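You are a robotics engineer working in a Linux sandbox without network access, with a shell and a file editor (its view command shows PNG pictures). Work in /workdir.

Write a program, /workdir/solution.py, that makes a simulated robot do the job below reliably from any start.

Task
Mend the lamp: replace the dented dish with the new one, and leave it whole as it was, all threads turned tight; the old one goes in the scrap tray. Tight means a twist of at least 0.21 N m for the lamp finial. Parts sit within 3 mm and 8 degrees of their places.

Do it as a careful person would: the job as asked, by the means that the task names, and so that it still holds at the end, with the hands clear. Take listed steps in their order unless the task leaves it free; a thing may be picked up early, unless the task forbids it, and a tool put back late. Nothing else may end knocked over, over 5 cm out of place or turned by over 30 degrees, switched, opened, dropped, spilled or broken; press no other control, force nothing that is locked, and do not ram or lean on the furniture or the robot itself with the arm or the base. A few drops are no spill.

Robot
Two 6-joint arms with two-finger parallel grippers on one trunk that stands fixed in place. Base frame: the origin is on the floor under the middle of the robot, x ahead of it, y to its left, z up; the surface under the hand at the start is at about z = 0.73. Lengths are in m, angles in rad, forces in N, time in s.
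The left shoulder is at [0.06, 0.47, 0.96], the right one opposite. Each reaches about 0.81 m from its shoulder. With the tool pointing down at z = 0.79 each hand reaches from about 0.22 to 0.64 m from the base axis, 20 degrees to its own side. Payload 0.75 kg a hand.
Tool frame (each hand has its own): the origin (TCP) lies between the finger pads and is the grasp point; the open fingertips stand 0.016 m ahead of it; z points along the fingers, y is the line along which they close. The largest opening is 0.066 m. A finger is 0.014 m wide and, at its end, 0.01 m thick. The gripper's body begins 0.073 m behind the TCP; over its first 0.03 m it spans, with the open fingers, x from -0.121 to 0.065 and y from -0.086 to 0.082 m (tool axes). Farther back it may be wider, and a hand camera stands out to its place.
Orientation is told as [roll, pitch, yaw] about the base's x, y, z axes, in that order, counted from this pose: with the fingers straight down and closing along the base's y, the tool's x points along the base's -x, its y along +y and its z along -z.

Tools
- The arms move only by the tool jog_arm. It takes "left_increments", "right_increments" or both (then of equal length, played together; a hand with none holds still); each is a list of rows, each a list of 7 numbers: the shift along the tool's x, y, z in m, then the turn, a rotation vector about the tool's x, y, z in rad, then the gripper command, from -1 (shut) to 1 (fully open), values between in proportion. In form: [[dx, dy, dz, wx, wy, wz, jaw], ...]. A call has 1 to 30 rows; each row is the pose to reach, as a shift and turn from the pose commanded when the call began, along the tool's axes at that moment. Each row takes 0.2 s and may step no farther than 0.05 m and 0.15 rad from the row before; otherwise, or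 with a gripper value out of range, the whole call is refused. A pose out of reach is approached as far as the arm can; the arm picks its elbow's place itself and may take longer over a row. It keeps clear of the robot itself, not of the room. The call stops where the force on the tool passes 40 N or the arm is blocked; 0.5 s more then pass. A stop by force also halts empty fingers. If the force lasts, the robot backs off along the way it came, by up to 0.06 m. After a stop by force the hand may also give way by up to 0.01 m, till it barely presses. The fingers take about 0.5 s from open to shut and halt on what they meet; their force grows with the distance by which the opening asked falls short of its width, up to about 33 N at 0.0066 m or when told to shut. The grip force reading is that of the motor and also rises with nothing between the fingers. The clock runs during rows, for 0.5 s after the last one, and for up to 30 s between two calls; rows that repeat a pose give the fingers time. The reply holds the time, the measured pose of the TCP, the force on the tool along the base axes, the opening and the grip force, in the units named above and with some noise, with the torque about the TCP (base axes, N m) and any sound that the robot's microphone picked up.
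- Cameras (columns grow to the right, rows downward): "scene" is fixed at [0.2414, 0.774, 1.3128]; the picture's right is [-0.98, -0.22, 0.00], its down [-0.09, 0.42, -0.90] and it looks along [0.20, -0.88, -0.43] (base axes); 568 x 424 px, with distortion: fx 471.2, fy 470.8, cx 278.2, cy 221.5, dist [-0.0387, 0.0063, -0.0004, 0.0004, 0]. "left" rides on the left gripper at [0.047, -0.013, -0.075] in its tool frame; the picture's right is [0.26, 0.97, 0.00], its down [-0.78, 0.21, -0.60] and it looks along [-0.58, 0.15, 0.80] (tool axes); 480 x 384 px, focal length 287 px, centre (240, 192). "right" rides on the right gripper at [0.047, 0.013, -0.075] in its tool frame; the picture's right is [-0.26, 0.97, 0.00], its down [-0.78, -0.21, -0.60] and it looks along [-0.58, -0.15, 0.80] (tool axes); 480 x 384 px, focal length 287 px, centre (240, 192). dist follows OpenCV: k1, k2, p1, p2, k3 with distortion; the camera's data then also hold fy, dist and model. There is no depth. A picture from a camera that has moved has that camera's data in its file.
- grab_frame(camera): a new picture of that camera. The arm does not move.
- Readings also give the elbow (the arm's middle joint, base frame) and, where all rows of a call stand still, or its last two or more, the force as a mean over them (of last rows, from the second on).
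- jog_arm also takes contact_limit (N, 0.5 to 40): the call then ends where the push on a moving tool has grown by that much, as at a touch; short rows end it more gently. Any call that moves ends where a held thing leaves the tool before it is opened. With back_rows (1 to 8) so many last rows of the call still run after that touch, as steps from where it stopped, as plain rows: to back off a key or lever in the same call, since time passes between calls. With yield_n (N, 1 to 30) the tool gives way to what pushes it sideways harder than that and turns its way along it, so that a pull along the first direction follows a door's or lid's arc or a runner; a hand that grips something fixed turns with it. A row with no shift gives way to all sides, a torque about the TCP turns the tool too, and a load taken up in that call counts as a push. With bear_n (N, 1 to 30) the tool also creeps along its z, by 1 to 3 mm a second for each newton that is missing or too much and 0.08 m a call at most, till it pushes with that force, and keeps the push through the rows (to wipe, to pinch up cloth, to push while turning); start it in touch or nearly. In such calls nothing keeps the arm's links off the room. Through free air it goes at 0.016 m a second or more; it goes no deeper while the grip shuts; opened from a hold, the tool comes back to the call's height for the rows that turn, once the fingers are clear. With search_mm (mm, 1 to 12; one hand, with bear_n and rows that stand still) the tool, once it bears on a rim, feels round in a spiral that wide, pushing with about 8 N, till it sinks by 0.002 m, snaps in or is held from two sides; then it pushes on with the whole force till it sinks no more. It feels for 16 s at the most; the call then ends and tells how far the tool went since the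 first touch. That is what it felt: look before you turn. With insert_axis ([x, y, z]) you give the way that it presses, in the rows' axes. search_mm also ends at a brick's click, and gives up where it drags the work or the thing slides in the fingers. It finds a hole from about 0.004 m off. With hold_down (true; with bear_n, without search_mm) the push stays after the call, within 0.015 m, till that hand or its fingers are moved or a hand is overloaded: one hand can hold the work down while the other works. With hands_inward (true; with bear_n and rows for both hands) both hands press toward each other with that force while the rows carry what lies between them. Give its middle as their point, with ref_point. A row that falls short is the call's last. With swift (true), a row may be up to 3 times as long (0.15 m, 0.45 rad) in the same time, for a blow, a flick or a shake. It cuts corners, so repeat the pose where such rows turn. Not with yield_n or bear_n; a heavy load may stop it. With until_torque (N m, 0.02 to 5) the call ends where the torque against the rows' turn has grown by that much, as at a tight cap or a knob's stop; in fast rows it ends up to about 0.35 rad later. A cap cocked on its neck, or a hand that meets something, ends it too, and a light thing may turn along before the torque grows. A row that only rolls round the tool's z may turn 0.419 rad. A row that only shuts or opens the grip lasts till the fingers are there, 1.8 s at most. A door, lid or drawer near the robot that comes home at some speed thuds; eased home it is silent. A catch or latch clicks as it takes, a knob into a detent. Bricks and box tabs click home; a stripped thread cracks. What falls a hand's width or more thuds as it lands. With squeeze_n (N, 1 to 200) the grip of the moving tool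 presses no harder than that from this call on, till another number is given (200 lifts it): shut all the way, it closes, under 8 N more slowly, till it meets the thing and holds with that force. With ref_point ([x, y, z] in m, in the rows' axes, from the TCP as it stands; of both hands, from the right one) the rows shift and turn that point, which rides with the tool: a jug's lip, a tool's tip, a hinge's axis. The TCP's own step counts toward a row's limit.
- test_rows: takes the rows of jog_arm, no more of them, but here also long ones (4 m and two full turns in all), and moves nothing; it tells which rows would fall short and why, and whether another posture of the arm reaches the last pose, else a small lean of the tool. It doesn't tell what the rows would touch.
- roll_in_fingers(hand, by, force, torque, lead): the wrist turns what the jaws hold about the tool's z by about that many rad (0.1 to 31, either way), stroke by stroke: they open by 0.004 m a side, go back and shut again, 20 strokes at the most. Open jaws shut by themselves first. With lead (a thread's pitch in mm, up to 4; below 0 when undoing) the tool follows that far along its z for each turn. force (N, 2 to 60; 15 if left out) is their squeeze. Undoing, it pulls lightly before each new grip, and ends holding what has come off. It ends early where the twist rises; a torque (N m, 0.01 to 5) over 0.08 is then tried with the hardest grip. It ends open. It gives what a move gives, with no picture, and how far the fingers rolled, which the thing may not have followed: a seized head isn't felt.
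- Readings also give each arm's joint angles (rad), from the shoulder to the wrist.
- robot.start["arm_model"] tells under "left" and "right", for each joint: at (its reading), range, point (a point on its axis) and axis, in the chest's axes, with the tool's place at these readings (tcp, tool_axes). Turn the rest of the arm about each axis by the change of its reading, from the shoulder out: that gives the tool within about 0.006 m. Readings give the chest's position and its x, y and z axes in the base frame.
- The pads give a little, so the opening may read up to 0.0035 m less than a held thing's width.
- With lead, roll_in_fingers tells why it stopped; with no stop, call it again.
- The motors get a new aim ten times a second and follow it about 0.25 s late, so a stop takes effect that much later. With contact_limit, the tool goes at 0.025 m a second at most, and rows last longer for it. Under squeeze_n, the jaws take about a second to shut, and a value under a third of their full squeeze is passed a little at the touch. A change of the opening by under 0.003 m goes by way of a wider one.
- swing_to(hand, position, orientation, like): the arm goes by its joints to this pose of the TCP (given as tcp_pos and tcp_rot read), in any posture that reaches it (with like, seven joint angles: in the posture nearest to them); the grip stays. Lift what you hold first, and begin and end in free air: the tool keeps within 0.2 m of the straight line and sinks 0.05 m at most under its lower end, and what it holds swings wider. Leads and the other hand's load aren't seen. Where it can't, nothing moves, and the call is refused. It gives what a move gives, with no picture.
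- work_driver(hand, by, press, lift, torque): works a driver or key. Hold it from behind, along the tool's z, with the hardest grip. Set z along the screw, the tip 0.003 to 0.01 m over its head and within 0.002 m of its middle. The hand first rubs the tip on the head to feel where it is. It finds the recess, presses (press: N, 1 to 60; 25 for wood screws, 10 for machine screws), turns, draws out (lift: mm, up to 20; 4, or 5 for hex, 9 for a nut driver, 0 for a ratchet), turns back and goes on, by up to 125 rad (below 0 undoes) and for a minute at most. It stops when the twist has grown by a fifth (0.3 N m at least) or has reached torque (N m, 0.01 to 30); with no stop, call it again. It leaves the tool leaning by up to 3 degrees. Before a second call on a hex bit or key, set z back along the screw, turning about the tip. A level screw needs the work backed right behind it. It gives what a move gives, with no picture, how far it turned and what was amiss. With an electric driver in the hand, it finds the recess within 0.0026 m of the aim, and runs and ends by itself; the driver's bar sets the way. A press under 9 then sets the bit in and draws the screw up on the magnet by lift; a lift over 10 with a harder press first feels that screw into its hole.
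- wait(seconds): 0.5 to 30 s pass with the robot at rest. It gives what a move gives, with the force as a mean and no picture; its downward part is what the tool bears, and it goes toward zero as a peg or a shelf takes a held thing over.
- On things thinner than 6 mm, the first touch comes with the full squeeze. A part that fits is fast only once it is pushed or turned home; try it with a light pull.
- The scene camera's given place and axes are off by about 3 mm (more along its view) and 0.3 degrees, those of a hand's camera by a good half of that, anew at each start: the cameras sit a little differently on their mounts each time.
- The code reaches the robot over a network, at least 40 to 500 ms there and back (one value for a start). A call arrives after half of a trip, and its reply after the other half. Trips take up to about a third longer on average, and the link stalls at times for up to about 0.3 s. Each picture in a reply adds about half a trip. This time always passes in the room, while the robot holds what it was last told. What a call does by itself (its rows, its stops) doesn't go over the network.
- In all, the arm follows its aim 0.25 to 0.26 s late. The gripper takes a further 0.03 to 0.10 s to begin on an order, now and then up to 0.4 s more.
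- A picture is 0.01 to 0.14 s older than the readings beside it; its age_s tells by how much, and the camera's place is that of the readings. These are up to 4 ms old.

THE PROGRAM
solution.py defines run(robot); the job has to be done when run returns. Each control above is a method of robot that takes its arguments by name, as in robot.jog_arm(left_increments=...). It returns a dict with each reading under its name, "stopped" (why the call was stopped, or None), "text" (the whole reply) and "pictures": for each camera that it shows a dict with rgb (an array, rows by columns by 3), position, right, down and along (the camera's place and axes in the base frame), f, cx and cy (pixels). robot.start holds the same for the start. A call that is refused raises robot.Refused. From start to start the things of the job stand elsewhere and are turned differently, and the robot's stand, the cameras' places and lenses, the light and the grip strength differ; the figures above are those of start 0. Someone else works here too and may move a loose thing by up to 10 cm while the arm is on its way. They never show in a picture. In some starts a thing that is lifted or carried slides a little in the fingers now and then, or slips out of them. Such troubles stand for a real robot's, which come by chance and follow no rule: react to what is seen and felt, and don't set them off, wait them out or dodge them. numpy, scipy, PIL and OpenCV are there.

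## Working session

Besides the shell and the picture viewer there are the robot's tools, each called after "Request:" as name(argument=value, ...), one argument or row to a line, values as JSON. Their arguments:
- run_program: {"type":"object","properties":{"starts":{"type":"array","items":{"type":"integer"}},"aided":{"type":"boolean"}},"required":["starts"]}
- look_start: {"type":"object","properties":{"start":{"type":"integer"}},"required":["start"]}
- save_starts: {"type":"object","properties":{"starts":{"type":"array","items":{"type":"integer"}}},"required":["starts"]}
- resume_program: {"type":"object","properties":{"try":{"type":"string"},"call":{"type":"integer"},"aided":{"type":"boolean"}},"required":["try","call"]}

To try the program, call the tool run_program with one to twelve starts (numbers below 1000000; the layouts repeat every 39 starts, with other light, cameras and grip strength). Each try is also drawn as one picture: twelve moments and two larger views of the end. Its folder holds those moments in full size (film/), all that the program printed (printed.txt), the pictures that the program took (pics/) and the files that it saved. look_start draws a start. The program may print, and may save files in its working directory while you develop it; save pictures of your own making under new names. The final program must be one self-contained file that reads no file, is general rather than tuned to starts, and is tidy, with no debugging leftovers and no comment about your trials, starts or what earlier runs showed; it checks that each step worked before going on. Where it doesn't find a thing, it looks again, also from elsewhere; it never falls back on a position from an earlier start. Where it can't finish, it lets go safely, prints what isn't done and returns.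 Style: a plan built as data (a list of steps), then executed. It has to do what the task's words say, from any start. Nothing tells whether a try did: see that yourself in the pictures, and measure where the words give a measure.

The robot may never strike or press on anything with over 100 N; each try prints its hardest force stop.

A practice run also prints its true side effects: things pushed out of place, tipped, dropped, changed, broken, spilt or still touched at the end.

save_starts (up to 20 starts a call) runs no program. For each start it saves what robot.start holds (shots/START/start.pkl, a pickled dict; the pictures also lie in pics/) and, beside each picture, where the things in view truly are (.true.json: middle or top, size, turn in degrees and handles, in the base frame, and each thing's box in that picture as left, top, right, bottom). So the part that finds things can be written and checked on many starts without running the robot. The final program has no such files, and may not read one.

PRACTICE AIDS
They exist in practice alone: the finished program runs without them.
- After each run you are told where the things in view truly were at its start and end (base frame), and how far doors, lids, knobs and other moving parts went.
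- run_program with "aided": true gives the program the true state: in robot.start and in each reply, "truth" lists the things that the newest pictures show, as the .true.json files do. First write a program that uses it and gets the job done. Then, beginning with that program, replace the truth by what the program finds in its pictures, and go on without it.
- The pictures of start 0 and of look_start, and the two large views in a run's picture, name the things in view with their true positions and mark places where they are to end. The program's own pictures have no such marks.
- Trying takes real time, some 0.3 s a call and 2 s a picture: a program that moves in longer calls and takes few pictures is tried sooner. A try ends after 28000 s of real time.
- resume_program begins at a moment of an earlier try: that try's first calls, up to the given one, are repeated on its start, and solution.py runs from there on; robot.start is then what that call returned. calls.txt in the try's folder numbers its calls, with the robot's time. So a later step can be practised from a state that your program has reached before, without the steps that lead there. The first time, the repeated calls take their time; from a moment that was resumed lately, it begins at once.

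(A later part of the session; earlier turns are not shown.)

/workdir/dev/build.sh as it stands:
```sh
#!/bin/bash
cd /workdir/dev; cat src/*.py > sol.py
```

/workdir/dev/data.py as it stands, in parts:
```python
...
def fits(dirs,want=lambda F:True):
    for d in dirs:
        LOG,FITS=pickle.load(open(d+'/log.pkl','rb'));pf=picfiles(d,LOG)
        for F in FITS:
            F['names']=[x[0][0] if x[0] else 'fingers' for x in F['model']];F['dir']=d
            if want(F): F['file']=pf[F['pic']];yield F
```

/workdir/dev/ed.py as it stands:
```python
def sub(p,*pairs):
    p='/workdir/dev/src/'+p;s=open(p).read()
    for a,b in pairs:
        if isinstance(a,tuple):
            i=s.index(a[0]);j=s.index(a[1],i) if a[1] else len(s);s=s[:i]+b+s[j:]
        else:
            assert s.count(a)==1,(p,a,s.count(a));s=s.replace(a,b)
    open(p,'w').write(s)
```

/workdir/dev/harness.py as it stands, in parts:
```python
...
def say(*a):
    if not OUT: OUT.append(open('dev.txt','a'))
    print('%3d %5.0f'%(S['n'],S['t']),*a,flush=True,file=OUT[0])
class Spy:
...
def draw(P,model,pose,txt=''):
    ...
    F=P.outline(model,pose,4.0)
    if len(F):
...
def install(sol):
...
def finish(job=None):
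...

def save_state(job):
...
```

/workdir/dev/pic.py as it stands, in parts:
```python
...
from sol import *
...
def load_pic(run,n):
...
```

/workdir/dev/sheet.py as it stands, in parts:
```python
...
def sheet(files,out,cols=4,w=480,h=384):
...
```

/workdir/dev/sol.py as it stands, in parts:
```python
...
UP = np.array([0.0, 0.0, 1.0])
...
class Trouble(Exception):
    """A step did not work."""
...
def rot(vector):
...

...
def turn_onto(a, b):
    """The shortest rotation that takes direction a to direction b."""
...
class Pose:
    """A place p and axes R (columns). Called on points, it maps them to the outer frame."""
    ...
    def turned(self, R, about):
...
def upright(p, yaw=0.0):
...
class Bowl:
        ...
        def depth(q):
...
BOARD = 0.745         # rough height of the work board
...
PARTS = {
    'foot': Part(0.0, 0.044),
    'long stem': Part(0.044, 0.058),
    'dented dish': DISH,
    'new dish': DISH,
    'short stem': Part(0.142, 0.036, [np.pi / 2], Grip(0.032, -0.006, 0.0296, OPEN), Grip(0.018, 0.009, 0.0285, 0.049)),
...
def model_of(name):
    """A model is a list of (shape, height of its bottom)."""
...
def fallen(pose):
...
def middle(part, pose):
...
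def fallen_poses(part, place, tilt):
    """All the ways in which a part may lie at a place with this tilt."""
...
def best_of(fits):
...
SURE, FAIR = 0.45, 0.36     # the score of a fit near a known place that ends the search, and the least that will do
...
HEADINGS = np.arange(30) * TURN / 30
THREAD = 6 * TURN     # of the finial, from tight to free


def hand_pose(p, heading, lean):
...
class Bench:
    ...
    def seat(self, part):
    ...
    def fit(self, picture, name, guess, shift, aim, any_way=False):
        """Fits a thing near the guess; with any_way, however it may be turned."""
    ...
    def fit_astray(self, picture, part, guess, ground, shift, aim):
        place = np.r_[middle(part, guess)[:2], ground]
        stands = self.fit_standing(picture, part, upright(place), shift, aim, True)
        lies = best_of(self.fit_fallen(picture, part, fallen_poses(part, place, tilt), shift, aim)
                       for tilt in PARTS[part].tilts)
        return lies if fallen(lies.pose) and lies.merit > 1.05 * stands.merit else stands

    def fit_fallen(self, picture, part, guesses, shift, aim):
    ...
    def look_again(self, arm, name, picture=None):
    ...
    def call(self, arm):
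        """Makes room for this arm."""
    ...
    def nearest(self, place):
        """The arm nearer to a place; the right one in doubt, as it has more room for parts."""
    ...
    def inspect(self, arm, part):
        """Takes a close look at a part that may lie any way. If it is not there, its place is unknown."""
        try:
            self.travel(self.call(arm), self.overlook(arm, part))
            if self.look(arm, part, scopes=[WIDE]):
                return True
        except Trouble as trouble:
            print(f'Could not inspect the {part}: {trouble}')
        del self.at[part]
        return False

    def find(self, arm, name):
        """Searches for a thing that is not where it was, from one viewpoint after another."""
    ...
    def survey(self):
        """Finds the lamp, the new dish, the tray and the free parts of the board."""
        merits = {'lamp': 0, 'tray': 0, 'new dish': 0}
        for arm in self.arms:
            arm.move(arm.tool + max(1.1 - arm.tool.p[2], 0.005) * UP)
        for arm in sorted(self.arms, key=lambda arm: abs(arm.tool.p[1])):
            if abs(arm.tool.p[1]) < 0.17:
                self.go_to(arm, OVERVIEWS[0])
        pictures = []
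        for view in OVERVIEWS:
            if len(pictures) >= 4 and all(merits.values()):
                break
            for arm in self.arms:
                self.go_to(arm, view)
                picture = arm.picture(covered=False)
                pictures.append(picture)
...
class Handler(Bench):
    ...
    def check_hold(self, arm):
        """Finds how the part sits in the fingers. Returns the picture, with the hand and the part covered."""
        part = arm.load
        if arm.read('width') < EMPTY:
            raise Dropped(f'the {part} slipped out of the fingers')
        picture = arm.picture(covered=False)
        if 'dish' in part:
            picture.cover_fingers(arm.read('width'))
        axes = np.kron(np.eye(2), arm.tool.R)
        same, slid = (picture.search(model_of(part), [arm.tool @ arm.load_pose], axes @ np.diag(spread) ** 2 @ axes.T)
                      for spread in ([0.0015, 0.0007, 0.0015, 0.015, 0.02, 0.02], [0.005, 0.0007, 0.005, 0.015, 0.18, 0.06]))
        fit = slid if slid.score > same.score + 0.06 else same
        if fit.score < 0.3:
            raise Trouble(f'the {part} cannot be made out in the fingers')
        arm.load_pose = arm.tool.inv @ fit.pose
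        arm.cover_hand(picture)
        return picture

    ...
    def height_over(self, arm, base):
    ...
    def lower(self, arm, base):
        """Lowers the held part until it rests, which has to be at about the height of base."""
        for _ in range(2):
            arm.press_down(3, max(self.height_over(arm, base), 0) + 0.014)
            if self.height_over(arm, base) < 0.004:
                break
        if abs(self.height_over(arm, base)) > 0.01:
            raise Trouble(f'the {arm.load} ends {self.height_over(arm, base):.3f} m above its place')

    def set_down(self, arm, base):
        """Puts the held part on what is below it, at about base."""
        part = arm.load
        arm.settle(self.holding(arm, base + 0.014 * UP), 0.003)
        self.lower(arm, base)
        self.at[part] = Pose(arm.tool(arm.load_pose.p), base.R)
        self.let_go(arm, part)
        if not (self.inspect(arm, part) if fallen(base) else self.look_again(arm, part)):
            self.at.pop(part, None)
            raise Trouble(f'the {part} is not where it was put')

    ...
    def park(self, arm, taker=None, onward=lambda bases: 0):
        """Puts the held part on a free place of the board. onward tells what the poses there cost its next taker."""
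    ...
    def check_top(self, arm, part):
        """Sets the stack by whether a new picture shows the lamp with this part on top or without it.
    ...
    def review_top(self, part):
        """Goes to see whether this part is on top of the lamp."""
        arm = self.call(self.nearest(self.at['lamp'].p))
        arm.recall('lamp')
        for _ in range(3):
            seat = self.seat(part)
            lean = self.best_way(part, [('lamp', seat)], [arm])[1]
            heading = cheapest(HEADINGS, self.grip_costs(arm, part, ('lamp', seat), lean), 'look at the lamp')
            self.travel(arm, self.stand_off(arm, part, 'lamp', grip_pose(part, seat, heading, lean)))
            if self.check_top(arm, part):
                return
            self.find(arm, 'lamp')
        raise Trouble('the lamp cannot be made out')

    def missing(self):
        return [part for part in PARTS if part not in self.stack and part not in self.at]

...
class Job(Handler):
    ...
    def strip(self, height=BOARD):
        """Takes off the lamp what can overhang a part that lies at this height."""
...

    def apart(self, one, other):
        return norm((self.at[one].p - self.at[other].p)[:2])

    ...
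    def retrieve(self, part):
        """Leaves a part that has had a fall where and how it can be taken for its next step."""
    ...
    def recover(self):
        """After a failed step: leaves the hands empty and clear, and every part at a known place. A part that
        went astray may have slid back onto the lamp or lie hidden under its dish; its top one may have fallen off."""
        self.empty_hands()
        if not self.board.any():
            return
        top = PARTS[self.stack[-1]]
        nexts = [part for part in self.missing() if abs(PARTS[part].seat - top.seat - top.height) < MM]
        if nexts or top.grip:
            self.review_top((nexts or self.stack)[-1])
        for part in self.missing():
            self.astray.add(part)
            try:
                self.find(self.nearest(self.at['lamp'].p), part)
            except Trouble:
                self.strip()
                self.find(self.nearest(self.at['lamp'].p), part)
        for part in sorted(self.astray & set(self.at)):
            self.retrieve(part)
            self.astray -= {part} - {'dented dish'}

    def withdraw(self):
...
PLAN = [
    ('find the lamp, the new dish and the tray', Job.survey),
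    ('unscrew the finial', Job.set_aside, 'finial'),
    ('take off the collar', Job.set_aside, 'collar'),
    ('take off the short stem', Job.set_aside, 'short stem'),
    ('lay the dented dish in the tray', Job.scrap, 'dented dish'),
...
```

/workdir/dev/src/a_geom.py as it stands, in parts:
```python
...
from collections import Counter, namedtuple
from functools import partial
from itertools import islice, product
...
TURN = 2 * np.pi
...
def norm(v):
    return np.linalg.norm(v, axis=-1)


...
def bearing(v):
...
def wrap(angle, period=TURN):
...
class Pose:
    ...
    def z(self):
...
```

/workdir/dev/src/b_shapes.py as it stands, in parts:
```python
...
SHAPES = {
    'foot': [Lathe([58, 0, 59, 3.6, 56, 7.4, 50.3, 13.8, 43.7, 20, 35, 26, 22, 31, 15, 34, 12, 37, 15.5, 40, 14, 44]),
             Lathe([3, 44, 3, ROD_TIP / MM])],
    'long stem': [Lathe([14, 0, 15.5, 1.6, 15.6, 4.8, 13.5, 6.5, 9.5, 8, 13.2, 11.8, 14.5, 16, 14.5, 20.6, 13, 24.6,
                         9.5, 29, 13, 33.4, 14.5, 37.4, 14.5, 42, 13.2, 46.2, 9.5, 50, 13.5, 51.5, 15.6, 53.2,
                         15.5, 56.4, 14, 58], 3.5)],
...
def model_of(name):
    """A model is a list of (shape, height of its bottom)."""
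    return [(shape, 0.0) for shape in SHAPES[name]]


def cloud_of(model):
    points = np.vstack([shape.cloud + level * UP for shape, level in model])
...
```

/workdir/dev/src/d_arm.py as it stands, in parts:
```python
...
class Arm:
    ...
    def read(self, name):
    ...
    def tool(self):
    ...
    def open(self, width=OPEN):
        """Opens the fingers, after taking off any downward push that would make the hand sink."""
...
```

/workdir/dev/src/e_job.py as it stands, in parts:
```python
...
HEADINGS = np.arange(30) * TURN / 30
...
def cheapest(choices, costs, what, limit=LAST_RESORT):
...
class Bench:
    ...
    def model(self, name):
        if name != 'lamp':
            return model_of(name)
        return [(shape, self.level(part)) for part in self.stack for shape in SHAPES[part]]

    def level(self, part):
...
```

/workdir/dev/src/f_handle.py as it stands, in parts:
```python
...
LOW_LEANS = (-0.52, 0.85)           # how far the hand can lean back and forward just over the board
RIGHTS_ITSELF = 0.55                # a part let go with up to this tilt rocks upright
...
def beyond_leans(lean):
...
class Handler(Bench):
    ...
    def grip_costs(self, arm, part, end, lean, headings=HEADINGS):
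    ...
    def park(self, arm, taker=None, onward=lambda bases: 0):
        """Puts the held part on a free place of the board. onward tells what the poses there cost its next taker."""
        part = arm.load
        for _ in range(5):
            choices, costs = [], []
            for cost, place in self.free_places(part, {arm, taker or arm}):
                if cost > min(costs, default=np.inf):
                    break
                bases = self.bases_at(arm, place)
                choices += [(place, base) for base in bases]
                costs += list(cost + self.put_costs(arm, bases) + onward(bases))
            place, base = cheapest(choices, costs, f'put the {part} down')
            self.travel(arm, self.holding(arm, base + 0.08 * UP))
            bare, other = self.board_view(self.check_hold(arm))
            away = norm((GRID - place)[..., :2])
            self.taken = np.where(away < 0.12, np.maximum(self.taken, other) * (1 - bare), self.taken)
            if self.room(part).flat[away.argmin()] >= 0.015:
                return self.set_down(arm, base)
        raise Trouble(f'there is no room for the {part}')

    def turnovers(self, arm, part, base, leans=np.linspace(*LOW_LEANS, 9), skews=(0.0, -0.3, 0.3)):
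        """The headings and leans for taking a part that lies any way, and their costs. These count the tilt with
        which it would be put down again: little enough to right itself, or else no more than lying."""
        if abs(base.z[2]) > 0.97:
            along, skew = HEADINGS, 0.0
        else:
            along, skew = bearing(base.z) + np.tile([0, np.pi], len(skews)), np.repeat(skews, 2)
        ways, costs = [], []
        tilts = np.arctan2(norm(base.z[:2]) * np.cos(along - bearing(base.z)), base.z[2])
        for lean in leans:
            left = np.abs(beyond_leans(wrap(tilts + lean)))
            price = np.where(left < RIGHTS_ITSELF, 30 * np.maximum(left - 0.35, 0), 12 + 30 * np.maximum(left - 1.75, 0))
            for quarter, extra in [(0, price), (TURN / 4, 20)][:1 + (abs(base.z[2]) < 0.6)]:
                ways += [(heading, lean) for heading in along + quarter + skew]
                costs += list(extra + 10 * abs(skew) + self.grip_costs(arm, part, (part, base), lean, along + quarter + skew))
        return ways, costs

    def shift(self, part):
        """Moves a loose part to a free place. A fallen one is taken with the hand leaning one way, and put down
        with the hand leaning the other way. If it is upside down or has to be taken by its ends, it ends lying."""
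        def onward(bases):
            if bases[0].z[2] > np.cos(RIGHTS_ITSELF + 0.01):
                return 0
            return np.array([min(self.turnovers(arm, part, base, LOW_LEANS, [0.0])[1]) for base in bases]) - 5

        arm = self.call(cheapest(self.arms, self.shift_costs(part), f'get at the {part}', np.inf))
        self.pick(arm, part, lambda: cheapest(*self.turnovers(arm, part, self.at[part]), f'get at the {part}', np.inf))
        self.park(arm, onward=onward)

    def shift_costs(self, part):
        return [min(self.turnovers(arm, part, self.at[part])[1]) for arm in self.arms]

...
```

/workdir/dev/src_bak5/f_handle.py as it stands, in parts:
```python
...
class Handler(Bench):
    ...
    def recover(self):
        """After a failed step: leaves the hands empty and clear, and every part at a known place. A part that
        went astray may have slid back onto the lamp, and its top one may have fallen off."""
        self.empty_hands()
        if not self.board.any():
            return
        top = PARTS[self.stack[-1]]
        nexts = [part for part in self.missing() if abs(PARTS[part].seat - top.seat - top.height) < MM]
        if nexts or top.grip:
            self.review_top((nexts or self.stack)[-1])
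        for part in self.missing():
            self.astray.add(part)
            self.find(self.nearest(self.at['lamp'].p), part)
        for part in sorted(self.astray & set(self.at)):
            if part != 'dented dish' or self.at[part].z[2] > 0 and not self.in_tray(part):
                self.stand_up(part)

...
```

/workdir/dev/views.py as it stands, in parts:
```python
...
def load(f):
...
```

```bash
cd /workdir/dev; cat > /tmp/e4.py <<'E'
from ed import sub
sub('a_geom.py',("    return np.linalg.norm(v, axis=-1)","    return np.sqrt(np.einsum('...i,...i', v, v))"),
('from functools import partial','from functools import lru_cache, partial'))
sub('b_shapes.py',('''    """A model is a list of (shape, height of its bottom)."""
    return [(shape, 0.0) for shape in SHAPES[name]]


def cloud_of''','''    """A model is a tuple of (shape, height of its bottom)."""
    return tuple((shape, 0.0) for shape in SHAPES[name])


@lru_cache
def cloud_of'''))
sub('e_job.py',("        return [(shape, self.level(part)) for part in self.stack for shape in SHAPES[part]]","        return tuple((shape, self.level(part)) for part in self.stack for shape in SHAPES[part])"))
sub('f_handle.py',
(('    def turnovers(','    def shift('),'''    def turnovers(self, arm, part, base, leans=np.linspace(*LOW_LEANS, 9), skews=(0.0, -0.3, 0.3)):
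        """The headings and leans for taking a part that lies any way, and their costs. These count the tilt with
        which it would be put down again: little enough to right itself, or else no more than lying."""
        if abs(base.z[2]) > 0.97:
            along, skew = HEADINGS, 0.0
        else:
            along, skew = bearing(base.z) + np.tile([0, np.pi], len(skews)), np.repeat(skews, 2)
        tilts = np.arctan2(norm(base.z[:2]) * np.cos(along - bearing(base.z)), base.z[2])
        ways, costs = [], []
        for lean in leans:
            left = np.abs(beyond_leans(wrap(tilts + lean)))
            price = np.where(left < RIGHTS_ITSELF, 30 * np.maximum(left - 0.35, 0), 12 + 30 * np.maximum(left - 1.75, 0))
            ways += [(heading, lean) for heading in along + skew]
            costs += list(price + 10 * abs(skew) + self.grip_costs(arm, part, (part, base), lean, along + skew))
        return ways, costs

    def any_grips(self, arm, part):
        """The same for a loose part where it is now; one that lies may also be taken by its ends."""
        base = self.at[part]
        ways, costs = self.turnovers(arm, part, base)
        if abs(base.z[2]) < 0.6:
            skew = np.repeat([0.0, -0.3, 0.3], 2)
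            headings = bearing(base.z) + np.tile([-TURN / 4, TURN / 4], 3) + skew
            for lean in np.linspace(*LOW_LEANS, 9):
                ways += [(heading, lean) for heading in headings]
                costs += list(25 + 10 * abs(skew) + self.grip_costs(arm, part, (part, base), lean, headings))
        return ways, costs

'''),
("cheapest(*self.turnovers(arm, part, self.at[part]), f'get","cheapest(*self.any_grips(arm, part), f'get"),
("[min(self.turnovers(arm, part, self.at[part])[1]) for arm in self.arms]","[min(self.any_grips(arm, part)[1]) for arm in self.arms]"),
("f'put the {part} down')","f'put the {part} down', np.inf)"),
)
E
PYTHONPATH=. python /tmp/e4.py && bash build.sh; cd ..
(OMP_NUM_THREADS=1 timeout 570 python dev/mockrec.py "[2,18,20,30]+list(range(32,200,2))" > /tmp/f1.txt 2>&1 &  OMP_NUM_THREADS=1 timeout 570 python dev/mockrec.py "[5,19,33]+list(range(27,200,2))" > /tmp/f2.txt 2>&1; wait); cat /tmp/f1.txt /tmp/f2.txt | cut -c1-220
```

```text
FAIL 2 L30 finial r0.108 b33 tilt 1.7 yaw 262 at 0.47 0.10 the finial cannot be stood up col:l0.00 ^10 [0.32 0.25 gap 48] sho:l0.00 ^10 [0.32 0.18 gap 31] den:l0.00 ^34 [0.47 0.25 gap -132] fin:l0.18 [0.59 0.32 gap 48] f
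FAIL 18 L34 collar r0.203 b44 tilt 3.1 yaw 265 at 0.44 0.16 the collar cannot be stood up col:l0.35 [0.22 0.28 gap 44] col:l0.51 [0.47 0.03 gap 40] col:l0.35 [0.47 0.03 gap 40] col:l0.35 [0.47 0.03 gap 40] col:l0.35 [0.4
ok   20 L34 finial r0.080 b188 tilt 0.0 yaw 26 at 0.22 0.00 cpu 23 col:l0.00 sho:l0.00 den:l0.00 sho:l0.18 fin:r0.18
ok   30 L3 finial r0.079 b213 tilt 0.0 yaw 312 at 0.29 -0.14 cpu 32 col:r0.00 sho:r0.00 den:l0.50 sho:r0.01 col:r0.01 new:r0.01 fin:r0.52
ok   32 L33 finial r0.185 b116 tilt 1.7 yaw 350 at 0.29 -0.01 cpu 9 fin:r0.35 fin:r0.52
ok   34 L2 finial r0.160 b234 tilt 0.0 yaw 284 at 0.21 -0.02 cpu 0
ok   36 L14 finial r0.161 b51 tilt 1.7 yaw 147 at 0.45 -0.06 cpu 7 fin:r0.52
ok   38 L9 collar r0.122 b301 tilt 3.1 yaw 158 at 0.40 -0.26 cpu 55 sho:r0.00 den:l0.70 col:r0.35 col:r0.35
ok   40 L20 short stem r0.099 b263 tilt 1.6 yaw 39 at 0.41 -0.21 cpu 34 den:l0.70 sho:r0.18 sho:r0.35
ok   42 L3 short stem r0.109 b251 tilt 0.0 yaw 351 at 0.32 -0.20 cpu 14 den:l0.50 sho:r0.18
ok   44 L24 finial r0.091 b349 tilt 1.7 yaw 309 at 0.40 0.04 cpu 41 col:l0.00 sho:l0.00 den:l0.00 fin:l0.18 fin:l0.52
ok   46 L18 short stem r0.086 b224 tilt 0.0 yaw 31 at 0.31 -0.06 cpu 16 den:l0.10 sho:r0.35
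ok   48 L4 collar r0.106 b76 tilt 3.1 yaw 31 at 0.36 0.05 cpu 48 sho:r0.00 den:l0.30 col:l0.52 col:l0.35
Could not inspect the short stem: there is no way to look at the short stem
FAIL 50 L28 short stem r0.101 b23 tilt 1.6 yaw 145 at 0.57 -0.02 inspect {'lamp': array([ 0.47, -0.07]), 'tray': array([0.47, 0.17]), 'new dish': array([ 0.33, -0.31]), 'finial': array([ 0.56, -0.22]), 'collar': array([ 
ok   52 L36 collar r0.211 b2 tilt 3.1 yaw 349 at 0.59 0.01 cpu 13 col:r0.85 col:r0.35
ok   54 L11 finial r0.078 b208 tilt 1.7 yaw 164 at 0.37 0.00 cpu 20 col:l0.20 sho:l0.20 den:l0.20 fin:l0.35 fin:l0.52
ok   56 L13 short stem r0.114 b261 tilt 0.0 yaw 85 at 0.38 -0.17 cpu 8 den:l0.40 sho:r0.35
ok   58 L18 finial r0.160 b75 tilt 1.7 yaw 51 at 0.41 0.16 cpu 5 fin:l0.35 fin:l0.52
FAIL 60 L6 finial r0.077 b357 tilt 1.7 yaw 198 at 0.45 -0.05 there is no way to get at the finial col:r0.00 ^50 [0.49 -0.21 gap 85] sho:r0.00 ^46 [0.53 -0.32 gap 73] den:l0.30 ^10 [0.46 0.26 gap -132] col:r0.01 [0.47 -0.
ok   62 L16 collar r0.080 b158 tilt 3.1 yaw 156 at 0.34 0.04 cpu 33 sho:r0.30 den:l0.20 col:r0.68 col:r0.35
ok   5 L24 short stem r0.210 b103 tilt 1.6 yaw 138 at 0.26 0.26 cpu 15 sho:l0.01 sho:l0.52
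ok   19 L21 collar r0.166 b22 tilt 3.1 yaw 259 at 0.55 -0.07 cpu 64 sho:r0.00 den:l0.80 fin:r0.17 col:r0.68 col:r0.52 col:r0.35
ok   33 L33 collar r0.083 b186 tilt 3.1 yaw 18 at 0.29 -0.19 cpu 50 sho:r0.00 den:r0.60 new:r0.01 fin:r0.16 col:r0.51 col:r0.35
ok   27 L0 short stem r0.080 b116 tilt 1.6 yaw 284 at 0.37 -0.05 cpu 15 den:l0.70 sho:r0.35 sho:r0.35
ok   29 L35 finial r0.096 b95 tilt 1.7 yaw 7 at 0.46 -0.05 cpu 28 col:r0.00 sho:r0.00 den:r0.00 den:l0.00 fin:r0.52 fin:r0.52
ok   31 L20 short stem r0.102 b170 tilt 1.6 yaw 14 at 0.32 -0.10 cpu 19 den:l0.70 sho:r0.01 sho:r0.52
ok   33 L33 collar r0.083 b186 tilt 3.1 yaw 18 at 0.29 -0.19 cpu 52 sho:r0.00 den:r0.60 new:r0.01 fin:r0.16 col:r0.51 col:r0.35
ok   35 L3 collar r0.112 b341 tilt 0.0 yaw 0 at 0.47 -0.14 cpu 17 sho:r0.00 den:l0.50 col:r0.01
ok   37 L5 short stem r0.128 b253 tilt 0.0 yaw 162 at 0.29 -0.27 cpu 19 den:r0.40 sho:r0.01
ok   39 L38 collar r0.080 b110 tilt 3.1 yaw 285 at 0.43 0.02 cpu 33 sho:r0.20 den:l0.60 col:l0.35 col:l0.35
ok   41 L24 short stem r0.178 b224 tilt 1.6 yaw 310 at 0.18 -0.07 cpu 24 den:l0.00 new:r0.17 sho:r0.85
ok   43 L18 collar r0.076 b302 tilt 3.1 yaw 81 at 0.41 -0.06 cpu 44 sho:r0.20 den:l0.10 col:r0.68 col:r0.35
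ok   45 L35 collar r0.106 b292 tilt 3.1 yaw 281 at 0.51 -0.24 cpu 69 sho:r0.00 den:r0.00 den:l0.00 col:r0.35 col:r0.35
ok   47 L3 short stem r0.201 b37 tilt 0.0 yaw 115 at 0.52 0.02 cpu 0
ok   49 L1 collar r0.188 b225 tilt 3.1 yaw 5 at 0.28 -0.09 cpu 13 col:r0.85 col:r0.52
ok   51 L14 short stem r0.085 b80 tilt 1.6 yaw 78 at 0.36 -0.10 cpu 9 den:l0.90 sho:r0.52
ok   53 L27 finial r0.176 b336 tilt 1.7 yaw 240 at 0.54 -0.19 cpu 5 fin:r0.52
ok   55 L36 short stem r0.105 b254 tilt 0.0 yaw 24 at 0.35 -0.10 cpu 8 den:l0.20 sho:r0.18
ok   57 L2 short stem r0.109 b123 tilt 0.0 yaw 56 at 0.25 0.20 cpu 8 den:l0.00 sho:l0.01
ok   59 L29 collar r0.137 b136 tilt 3.1 yaw 58 at 0.29 0.14 cpu 15 col:l0.51 col:l0.52
ok   61 L15 collar r0.239 b255 tilt 0.0 yaw 359 at 0.28 -0.28 cpu 0
ok   63 L16 collar r0.151 b182 tilt 0.0 yaw 62 at 0.26 0.00 cpu 0
ok   65 L6 finial r0.090 b82 tilt 1.7 yaw 214 at 0.39 0.04 cpu 17 col:r0.00 sho:r0.00 den:l0.30 fin:l0.35 fin:l0.52
ok   67 L28 collar r0.096 b107 tilt 3.1 yaw 155 at 0.45 0.03 cpu 21 sho:r0.20 den:l0.70 col:l0.35 col:l0.52
```

```bash
cd /workdir/dev; cat > /tmp/e5.py <<'E'
from ed import sub
sub('f_handle.py',
("12 + 30 * np.maximum(left - 1.75, 0))","40 + 30 * np.maximum(left - 1.75, 0))"),
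("costs += list(25 + 10","costs += list(50 + 10"),
("""            return np.array([min(self.turnovers(arm, part, base, LOW_LEANS, [0.0])[1]) for base in bases]) - 5
""","""            return np.min([[min(self.turnovers(taker, part, base, LOW_LEANS, [0.0])[1]) - 5 for base in bases]
                           for taker in self.arms], 0)
"""))
E
PYTHONPATH=. python /tmp/e5.py && bash build.sh; cd ..
(OMP_NUM_THREADS=1 timeout 300 python dev/mockrec.py "[2,6,38,64,66,68,70]" > /tmp/f1.txt 2>&1 &  OMP_NUM_THREADS=1 timeout 300 python dev/mockrec.py "[18,5,59,69,71,73]" > /tmp/f2.txt 2>&1; wait); cat /tmp/f1.txt /tmp/f2.txt | cut -c1-320
```

```text
ok   2 L30 finial r0.108 b33 tilt 1.7 yaw 262 at 0.47 0.10 cpu 47 col:l0.00 sho:l0.00 den:l0.00 fin:l0.18 fin:r0.52
ok   6 L16 collar r0.090 b135 tilt 3.1 yaw 228 at 0.35 0.07 cpu 47 sho:r0.30 den:l0.20 col:l0.35 col:l0.17 col:l0.52
ok   38 L9 collar r0.122 b301 tilt 3.1 yaw 158 at 0.40 -0.26 cpu 70 sho:r0.00 den:l0.70 col:r0.35 col:r0.35
ok   64 L18 short stem r0.078 b115 tilt 1.6 yaw 30 at 0.34 0.07 cpu 21 den:l0.10 sho:l0.35 sho:l0.35
ok   66 L35 short stem r0.128 b225 tilt 1.6 yaw 306 at 0.38 -0.24 cpu 21 den:r0.00 den:l0.00 sho:r0.35
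ok   68 L18 collar r0.099 b64 tilt 0.0 yaw 270 at 0.42 0.09 cpu 15 sho:r0.20 den:l0.10 col:l0.18
ok   70 L23 collar r0.175 b347 tilt 3.1 yaw 165 at 0.51 -0.11 cpu 56 sho:r0.00 den:l0.30 col:r0.18 col:r0.35
ok   18 L34 collar r0.203 b44 tilt 3.1 yaw 265 at 0.44 0.16 cpu 42 col:l0.35 col:r0.35
ok   5 L24 short stem r0.210 b103 tilt 1.6 yaw 138 at 0.26 0.26 cpu 23 sho:l0.01 sho:l0.52
ok   59 L29 collar r0.137 b136 tilt 3.1 yaw 58 at 0.29 0.14 cpu 34 col:l0.51 col:l0.52
ok   69 L1 collar r0.110 b265 tilt 3.1 yaw 294 at 0.40 -0.07 cpu 32 sho:l0.10 den:l0.10 col:r0.52 col:r0.35
ok   71 L36 finial r0.105 b229 tilt 1.7 yaw 16 at 0.31 -0.08 cpu 30 col:r0.20 sho:r0.20 den:l0.20 fin:r0.01 fin:r0.52
ok   73 L30 collar r0.086 b355 tilt 3.1 yaw 12 at 0.46 0.03 cpu 35 sho:l0.00 den:l0.00 fin:l0.18 col:r0.85 col:r0.35
```

```bash
cd /workdir; cat > /tmp/dish.py <<'E'
import sys,time; sys.path.insert(0,'/workdir/dev')
from pic import *
import harness as H
for k in ('short stem','finial','collar'): PARTS[k].tilts.append(.4)
class B(Bench):
    def __init__(s): s.at={};s.astray={'short stem','finial','collar'};s.undone=0
ims=[]
def test(run,part,which):
    LOG,FITS=pickle.load(open(run+'/log.pkl','rb'))
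    calls=[]
    lines=open(run+'/dev.txt').read().split('\n')
    for i,l in enumerate(lines):
        if '>> find' in l and part in l: calls.append(int(l.split()[0]))
    n0=calls[which]
    F0=[f for f in FITS if f['pic']==n0 and len(f['model'])>2];F0=max(F0,key=lambda f:f['fit'][2])
    P,F=load_pic(run,n0);lamp=Pose(*F0['fit'][:2]);L=turn_onto(lamp.z,UP)
    P.tool,P.camera=(p.turned(L,P.tool.p) for p in(P.tool,P.camera));lamp=lamp.turned(L,P.tool.p)
    b=B();t=time.time();fits=[]
    for a in np.arange(6)*TURN/6:
        g=upright(lamp.p+[.03*np.cos(a),.03*np.sin(a),.112])
        fits.append(b.fit(P,part,g,[.007,.007,.003],.012,True))
    fits.sort(key=lambda f:-f.merit)
    print(run,part,n0,'%.0fs'%(time.time()-t),['%.2f m%d r%d z%d t%d'%(f.score,f.merit,1000*norm((middle(part,f.pose)-lamp.p)[:2]),1000*(middle(part,f.pose)-lamp.p)[2],np.degrees(np.arccos(f.pose.z[2]))) for f in fits[:3]],flush=True)
    ims.append(H.draw(P,model_of(part),fits[0].pose,part))
for run,part in eval(sys.argv[1]): test('runs/'+run,part,0)
from sheet import sheet
sheet(ims,sys.argv[2],3)
E
(OMP_NUM_THREADS=1 timeout 550 python /tmp/dish.py "[('033_start27','short stem'),('033_start27','finial'),('033_start27','collar'),('033_start4','short stem'),('033_start4','finial'),('033_start6','finial')]" dev/s.png > /tmp/f1.txt 2>&1 &  OMP_NUM_THREADS=1 timeout 550 python /tmp/dish.py "[('033_start13','short stem'),('033_start13','finial'),('033_start14','short stem'),('032_start12','short stem'),('032_start12','finial'),('032_start2','short stem')]" dev/b.png > /tmp/f2.txt 2>&1; wait); cat /tmp/f1.txt /tmp/f2.txt | cut -c1-320
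```

```text
runs/033_start27 short stem 271 43s ['0.72 m81 r31 z137 t22', '0.71 m81 r31 z136 t22', '0.25 m16 r34 z134 t18']
runs/033_start27 finial 108 36s ['0.24 m8 r35 z123 t92', '0.21 m8 r31 z124 t101', '0.21 m7 r34 z124 t96']
runs/033_start27 collar 172 35s ['0.56 m40 r15 z120 t18', '0.56 m40 r15 z120 t17', '0.59 m40 r17 z118 t21']
runs/033_start4 short stem 213 49s ['0.39 m35 r50 z134 t23', '0.28 m20 r32 z132 t22', '0.34 m16 r25 z138 t28']
runs/033_start4 finial 101 41s ['0.32 m21 r54 z141 t22', '0.27 m14 r29 z125 t100', '0.34 m14 r23 z124 t103']
runs/033_start6 finial 115 39s ['0.30 m20 r40 z141 t21', '0.36 m15 r38 z125 t98', '0.29 m14 r28 z124 t97']
runs/033_start13 short stem 177 45s ['0.39 m20 r33 z128 t80', '0.28 m19 r32 z133 t21', '0.27 m16 r30 z133 t20']
runs/033_start13 finial 103 38s ['0.37 m20 r33 z141 t22', '0.25 m12 r32 z125 t94', '0.29 m11 r25 z125 t102']
runs/033_start14 short stem 246 48s ['0.35 m33 r35 z128 t91', '0.36 m32 r35 z128 t92', '0.30 m16 r33 z127 t85']
runs/032_start12 short stem 239 51s ['0.40 m28 r32 z131 t90', '0.39 m25 r38 z127 t85', '0.37 m20 r28 z135 t21']
runs/032_start12 finial 300 42s ['0.34 m25 r35 z142 t16', '0.32 m21 r35 z142 t17', '0.33 m18 r24 z123 t101']
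runs/032_start2 short stem 246 51s ['0.31 m19 r25 z135 t24', '0.37 m16 r6 z131 t24', '0.31 m16 r37 z134 t24']
```

```bash
cd /workdir/dev; cat > /tmp/e6.py <<'E'
from ed import sub
sub('e_job.py',
('''        lies = best_of(self.fit_fallen(picture, part, fallen_poses(part, place, tilt), shift, aim)
                       for tilt in PARTS[part].tilts)
''','''        tilts = PARTS[part].tilts + [SLOPE] * bool(ground > BOARD + 0.05)
        lies = best_of(self.fit_fallen(picture, part, fallen_poses(part, place, tilt), shift, aim) for tilt in tilts)
'''),
('''THREAD = 6 * TURN     # of the finial, from tight to free
''','''THREAD = 6 * TURN     # of the finial, from tight to free
SLOPE = 0.4           # the tilt of a part that stands in a dish
'''),
('''                    self.call(arm)
                    return
        raise Trouble''','''                    self.call(arm)
                    return
        if name in PARTS:
            self.at.pop(name, None)
        raise Trouble'''),
)
sub('f_handle.py',
('''        if fit.score < 0.3:
            raise Trouble(f'the {part} cannot be made out in the fingers')
        arm.load_pose = arm.tool.inv @ fit.pose
''','''        if fit.score > 0.3:
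            arm.load_pose = arm.tool.inv @ fit.pose
        elif part not in self.astray:
            raise Trouble(f'the {part} cannot be made out in the fingers')
'''),
("        if abs(self.height_over(arm, base)) > 0.01:","        if abs(self.height_over(arm, base)) > (0.03 if arm.load in self.astray else 0.01):"),
("if fallen(base) else self.look_again(arm, part)):","if part in self.astray else self.look_again(arm, part)):"),
('''        for arm in self.arms:
            if arm.load:
                self.park(arm)
''','''        for arm in self.arms:
            if arm.load:
                self.astray.add(arm.load)
                self.park(arm)
'''),
('''        """Goes to see whether this part is on top of the lamp."""''','''        """Goes to see whether this part is on top of the lamp. Returns the arm that looked."""'''),
('''            if self.check_top(arm, part):
                return
''','''            if self.check_top(arm, part):
                return arm
'''),
('''    def missing(self):''','''    def find_in_dish(self, part):
        """Searches the bowl of the dish on top of the lamp for a part. Tells whether it lies there."""
        dish = self.stack[-1]
        if 'dish' not in dish:
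            return False
        picture, floor = self.review_top(dish).picture(), self.seat(dish) + 0.01 * UP
        fits = [self.fit(picture, part, floor + rot(angle * UP) @ [0.03, 0, 0], [0.007, 0.007, 0.003], 0.012, any_way=True)
                for angle in HEADINGS[::5]]
        fits = [fit for fit in fits if fit.score > SURE and norm((middle(part, fit.pose) - floor.p)[:2]) > 0.022]
        if fits:
            self.at[part] = best_of(fits).pose
        return bool(fits)

    def missing(self):'''),
)
sub('g_steps.py',
(('''        for part in self.missing():
            self.astray.add(part)''','''        for part in sorted(self.astray'''),'''        for part in self.missing():
            self.track_down(part)
'''),
('''    def apart(self''','''    def track_down(self, part):
        """Finds a part that has fallen: on the open board, in the lamp's dish, or hidden under that."""
        self.astray.add(part)
        arm = self.nearest(self.at['lamp'].p)
        try:
            self.find(arm, part)
        except Trouble:
            self.strip(self.seat('new dish').p[2])
            if not self.find_in_dish(part):
                self.strip()
                self.find(arm, part)

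    def apart(self'''),
('''        went astray may have slid back onto the lamp or lie hidden under its dish; its top one may have fallen off."""''',
 '''        went astray may have slid back onto the lamp, and its top one may have fallen off."""'''),
('''        for part in sorted(self.astray & set(self.at)):
            self.retrieve(part)
            self.astray -= {part} - {'dented dish'}
''','''        for part in sorted(self.astray & set(self.at)):
            self.retrieve(part)
        self.astray &= {'dented dish'}
'''),
)
E
PYTHONPATH=. python /tmp/e6.py && bash build.sh
cat > driver.py <<'E'
import sys,os,traceback,pickle,json; sys.path.insert(0,'/workdir/dev')
import numpy as np
import harness as H, sol
def run(robot):
    n=int(os.getcwd().split('start')[-1]);cfg=json.load(open('/workdir/dev/slips.json'));slips=dict(cfg.get(str(n),{}))
    H.install(sol); robot=H.Spy(robot); jobs=[];depth=[0];seen=set()
    H.say('start',n,slips,os.getcwd())
    init=sol.Job.__init__
    def keep(s,r): init(s,r); jobs.append(s);H.S['job']=s
    sol.Job.__init__=keep
    plan=[(p[0],p[1].__name__,*p[2:]) for p in sol.PLAN]
    def step(name):
        f=getattr(sol.Job,name)
        def g(s,*a):
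            if depth[0]==0:
                k=next((i for i,p in enumerate(plan) if p[1:]==(name,*a)),None)
                if k is not None: H.say('=====',plan[k][0])
                H.finish(s); H.save_state(s)
                H.S['slip']=slips.pop(str(k),None)
            else: H.say('>>',name,*a)
            depth[0]+=1
            try: return f(s,*a)
            finally: depth[0]-=1
        setattr(sol.Job,name,g)
    for name in {p[1] for p in plan}|{'recover'}: step(name)
    sol.PLAN[:]=[(p[0],getattr(sol.Job,p[1]),*p[2:]) for p in plan]
    N={'new dish':'dish','collar':'lotus collar','finial':'lamp finial'}
    def traced(name):
        f=getattr(sol.Job,name)
        def g(s,*a,**k):
            more=''
            if name in('retrieve','shift'):
                t=H.T.get(N.get(a[0],a[0]),{});P=s.at[a[0]]
                more='STATE believed %s tilt %.0f true %s tilt %s (call %s) r %.0f'%((sol.middle(a[0],P)*1000).round(),np.degrees(np.arccos(np.clip(P.z[2],-1,1))),t.get('centre'),t.get('tilt'),t.get('n'),1000*s.apart(a[0],'lamp'))
            H.say('>>',name,*[getattr(x,'side',x) for x in a if isinstance(x,(str,sol.Arm))],more);return f(s,*a,**k)
        setattr(sol.Job,name,g)
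    for name in 'review_top find inspect shift retrieve strip make_room find_in_dish pick park set_down onto_rod onto_thread check_top'.split(): traced(name)
    sol.print=lambda *a:(H.say('PRINT',*a),print(H.S['n'],*a))
    try: sol.run(robot)
    except Exception: traceback.print_exc(file=sys.stdout)
    H.finish(jobs[0])
E
cd ..; grep -n "def set_down" -A14 dev/sol.py; (OMP_NUM_THREADS=1 timeout 400 python dev/mock.py 0 29 17 28 1 > /tmp/f1.txt 2>&1 &  OMP_NUM_THREADS=1 timeout 400 python dev/mock.py 2 11 22 34 35 > /tmp/f2.txt 2>&1; wait); cat /tmp/f1.txt /tmp/f2.txt | cut -c1-320
```

```text
1260:    def set_down(self, arm, base):
1261-        """Puts the held part on what is below it, at about base."""
1262-        part = arm.load
1263-        arm.settle(self.holding(arm, base + 0.014 * UP), 0.003)
1264-        self.lower(arm, base)
1265-        self.at[part] = Pose(arm.tool(arm.load_pose.p), base.R)
1266-        self.let_go(arm, part)
1267-        if not (self.inspect(arm, part) if part in self.astray else self.look_again(arm, part)):
1268-            self.at.pop(part, None)
1269-            raise Trouble(f'the {part} is not where it was put')
1270-
1271-    def room(self, part):
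1272-        """For each cell of the board, how much of it would stay free round the part."""
1273-        return cv2.distanceTransform(self.board * (1 - self.taken), cv2.DIST_L2, 5) * CELL - PATCH[part][0]
1274-
0 ok t=504 calls=195 pics=58 cpu=43 fin:r0.00 ^11 [0.47 -0.31 gap 112] col:r0.00 ^10 [0.40 -0.40 gap 80] sho:r0.00 ^45 [0.53 -0.40 gap 80] den:l0.70 ^10 [0.51 0.16 gap -132] new:r0.10 ^9 sho:r0.00 ^10 col:r0.00 ^2 fin:r0.00 ^2
29 ok t=507 calls=195 pics=58 cpu=58 fin:l0.00 ^10 [0.32 0.24 gap 56] col:l0.00 ^20 [0.31 0.17 gap 27] sho:l0.00 ^10 [0.34 0.29 gap 25] den:l0.00 ^35 [0.47 0.24 gap -132] new:r0.40 ^3 sho:l0.00 ^3 col:l0.00 ^2 fin:l0.00 ^3
17 ok t=965 calls=337 pics=92 cpu=57 fin:l0.16 ^10 [0.31 0.18 gap 102] col:l0.10 ^10 [0.31 0.34 gap 51] sho:l0.10 ^10 [0.31 0.07 gap 75] den:l0.10 ^10 [0.46 0.31 gap -132] new:l0.60 ^10 sho:l0.10 ^4 col:l0.10 ^4 fin:l0.16 ^1
28 ok t=958 calls=331 pics=92 cpu=53 fin:r0.28 ^10 [0.52 -0.26 gap 126] col:r0.20 ^10 [0.53 -0.38 gap 82] sho:r0.20 ^10 [0.32 -0.16 gap 78] den:l0.70 ^10 [0.47 0.17 gap -132] new:r0.20 ^4 sho:r0.20 ^3 col:r0.20 ^3 fin:r0.28 ^3
1 ok t=991 calls=339 pics=92 cpu=52 fin:l0.12 ^10 [0.29 0.21 gap 43] col:l0.10 ^10 [0.26 0.11 gap 69] sho:l0.10 ^10 [0.26 0.32 gap 70] den:l0.10 ^10 [0.41 0.26 gap -132] new:r0.40 ^4 sho:l0.20 ^3 col:l0.10 ^0 fin:l0.12 ^16
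2 ok t=508 calls=196 pics=58 cpu=51 fin:l0.00 ^52 [0.48 0.12 gap 95] col:l0.00 ^10 [0.23 0.29 gap 31] sho:l0.00 ^9 [0.42 0.01 gap 74] den:l0.00 ^35 [0.35 0.31 gap -132] new:r0.50 ^10 sho:r0.60 ^0 col:l0.00 ^4 fin:l0.00 ^0
11 ok t=979 calls=336 pics=92 cpu=58 fin:l0.24 ^10 [0.32 0.20 gap 60] col:l0.20 ^10 [0.32 0.28 gap 46] sho:l0.20 ^10 [0.31 0.13 gap 30] den:l0.20 ^34 [0.47 0.23 gap -132] new:r0.50 ^10 sho:l0.20 ^0 col:l0.20 ^3 fin:l0.24 ^3
22 ok t=982 calls=341 pics=97 cpu=61 fin:r0.28 ^10 [0.52 -0.30 gap 120] col:r0.20 ^10 [0.42 -0.36 gap 72] sho:r0.20 ^10 [0.31 -0.11 gap 65] den:r0.20 ^10 [0.37 0.03 gap 80] den:l0.00 [0.46 0.23 gap -132] new:r0.20 ^4 sho:r0.20 ^3 col:r0.20 ^4 fin:r0.28 ^3
34 ok t=527 calls=199 pics=58 cpu=62 fin:l0.00 ^52 [0.46 0.11 gap 83] col:l0.00 ^10 [0.24 0.22 gap 33] sho:l0.00 ^45 [0.49 0.22 gap 37] den:l0.00 ^10 [0.36 0.26 gap -132] new:r0.10 ^11 sho:l0.00 ^10 col:l0.10 ^10 fin:l0.00 ^0
35 ok t=557 calls=212 pics=63 cpu=45 fin:r0.00 ^52 [0.49 -0.35 gap 80] col:r0.00 ^10 [0.32 -0.15 gap 81] sho:r0.00 ^45 [0.56 -0.30 gap 54] den:r0.00 ^10 [0.37 0.00 gap 73] den:l0.00 [0.46 0.19 gap -132] new:r0.00 ^10 sho:r0.00 ^37 col:r0.00 ^0 fin:r0.00 ^0
```

```bash
cd /workdir; cat > dev/slips.json <<'E'
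{"130": {"1": 0.04, "3": 0.13},
 "131": {"2": 0.09, "6": 0.24},
 "132": {"1": 0.09, "7": 0.22},
 "137": {"3": 0.095, "8": 0.24},
 "138": {"1": 0.06, "2": 0.06},
 "140": {"2": 0.12, "3": 0.11},
 "141": {"1": 0.11, "6": 0.28},
 "143": {"1": 0.03, "3": 0.15},
 "146": {"2": 0.075, "4": 0.15}}
E
cp dev/driver.py solution.py
```

```text
(no output)
```

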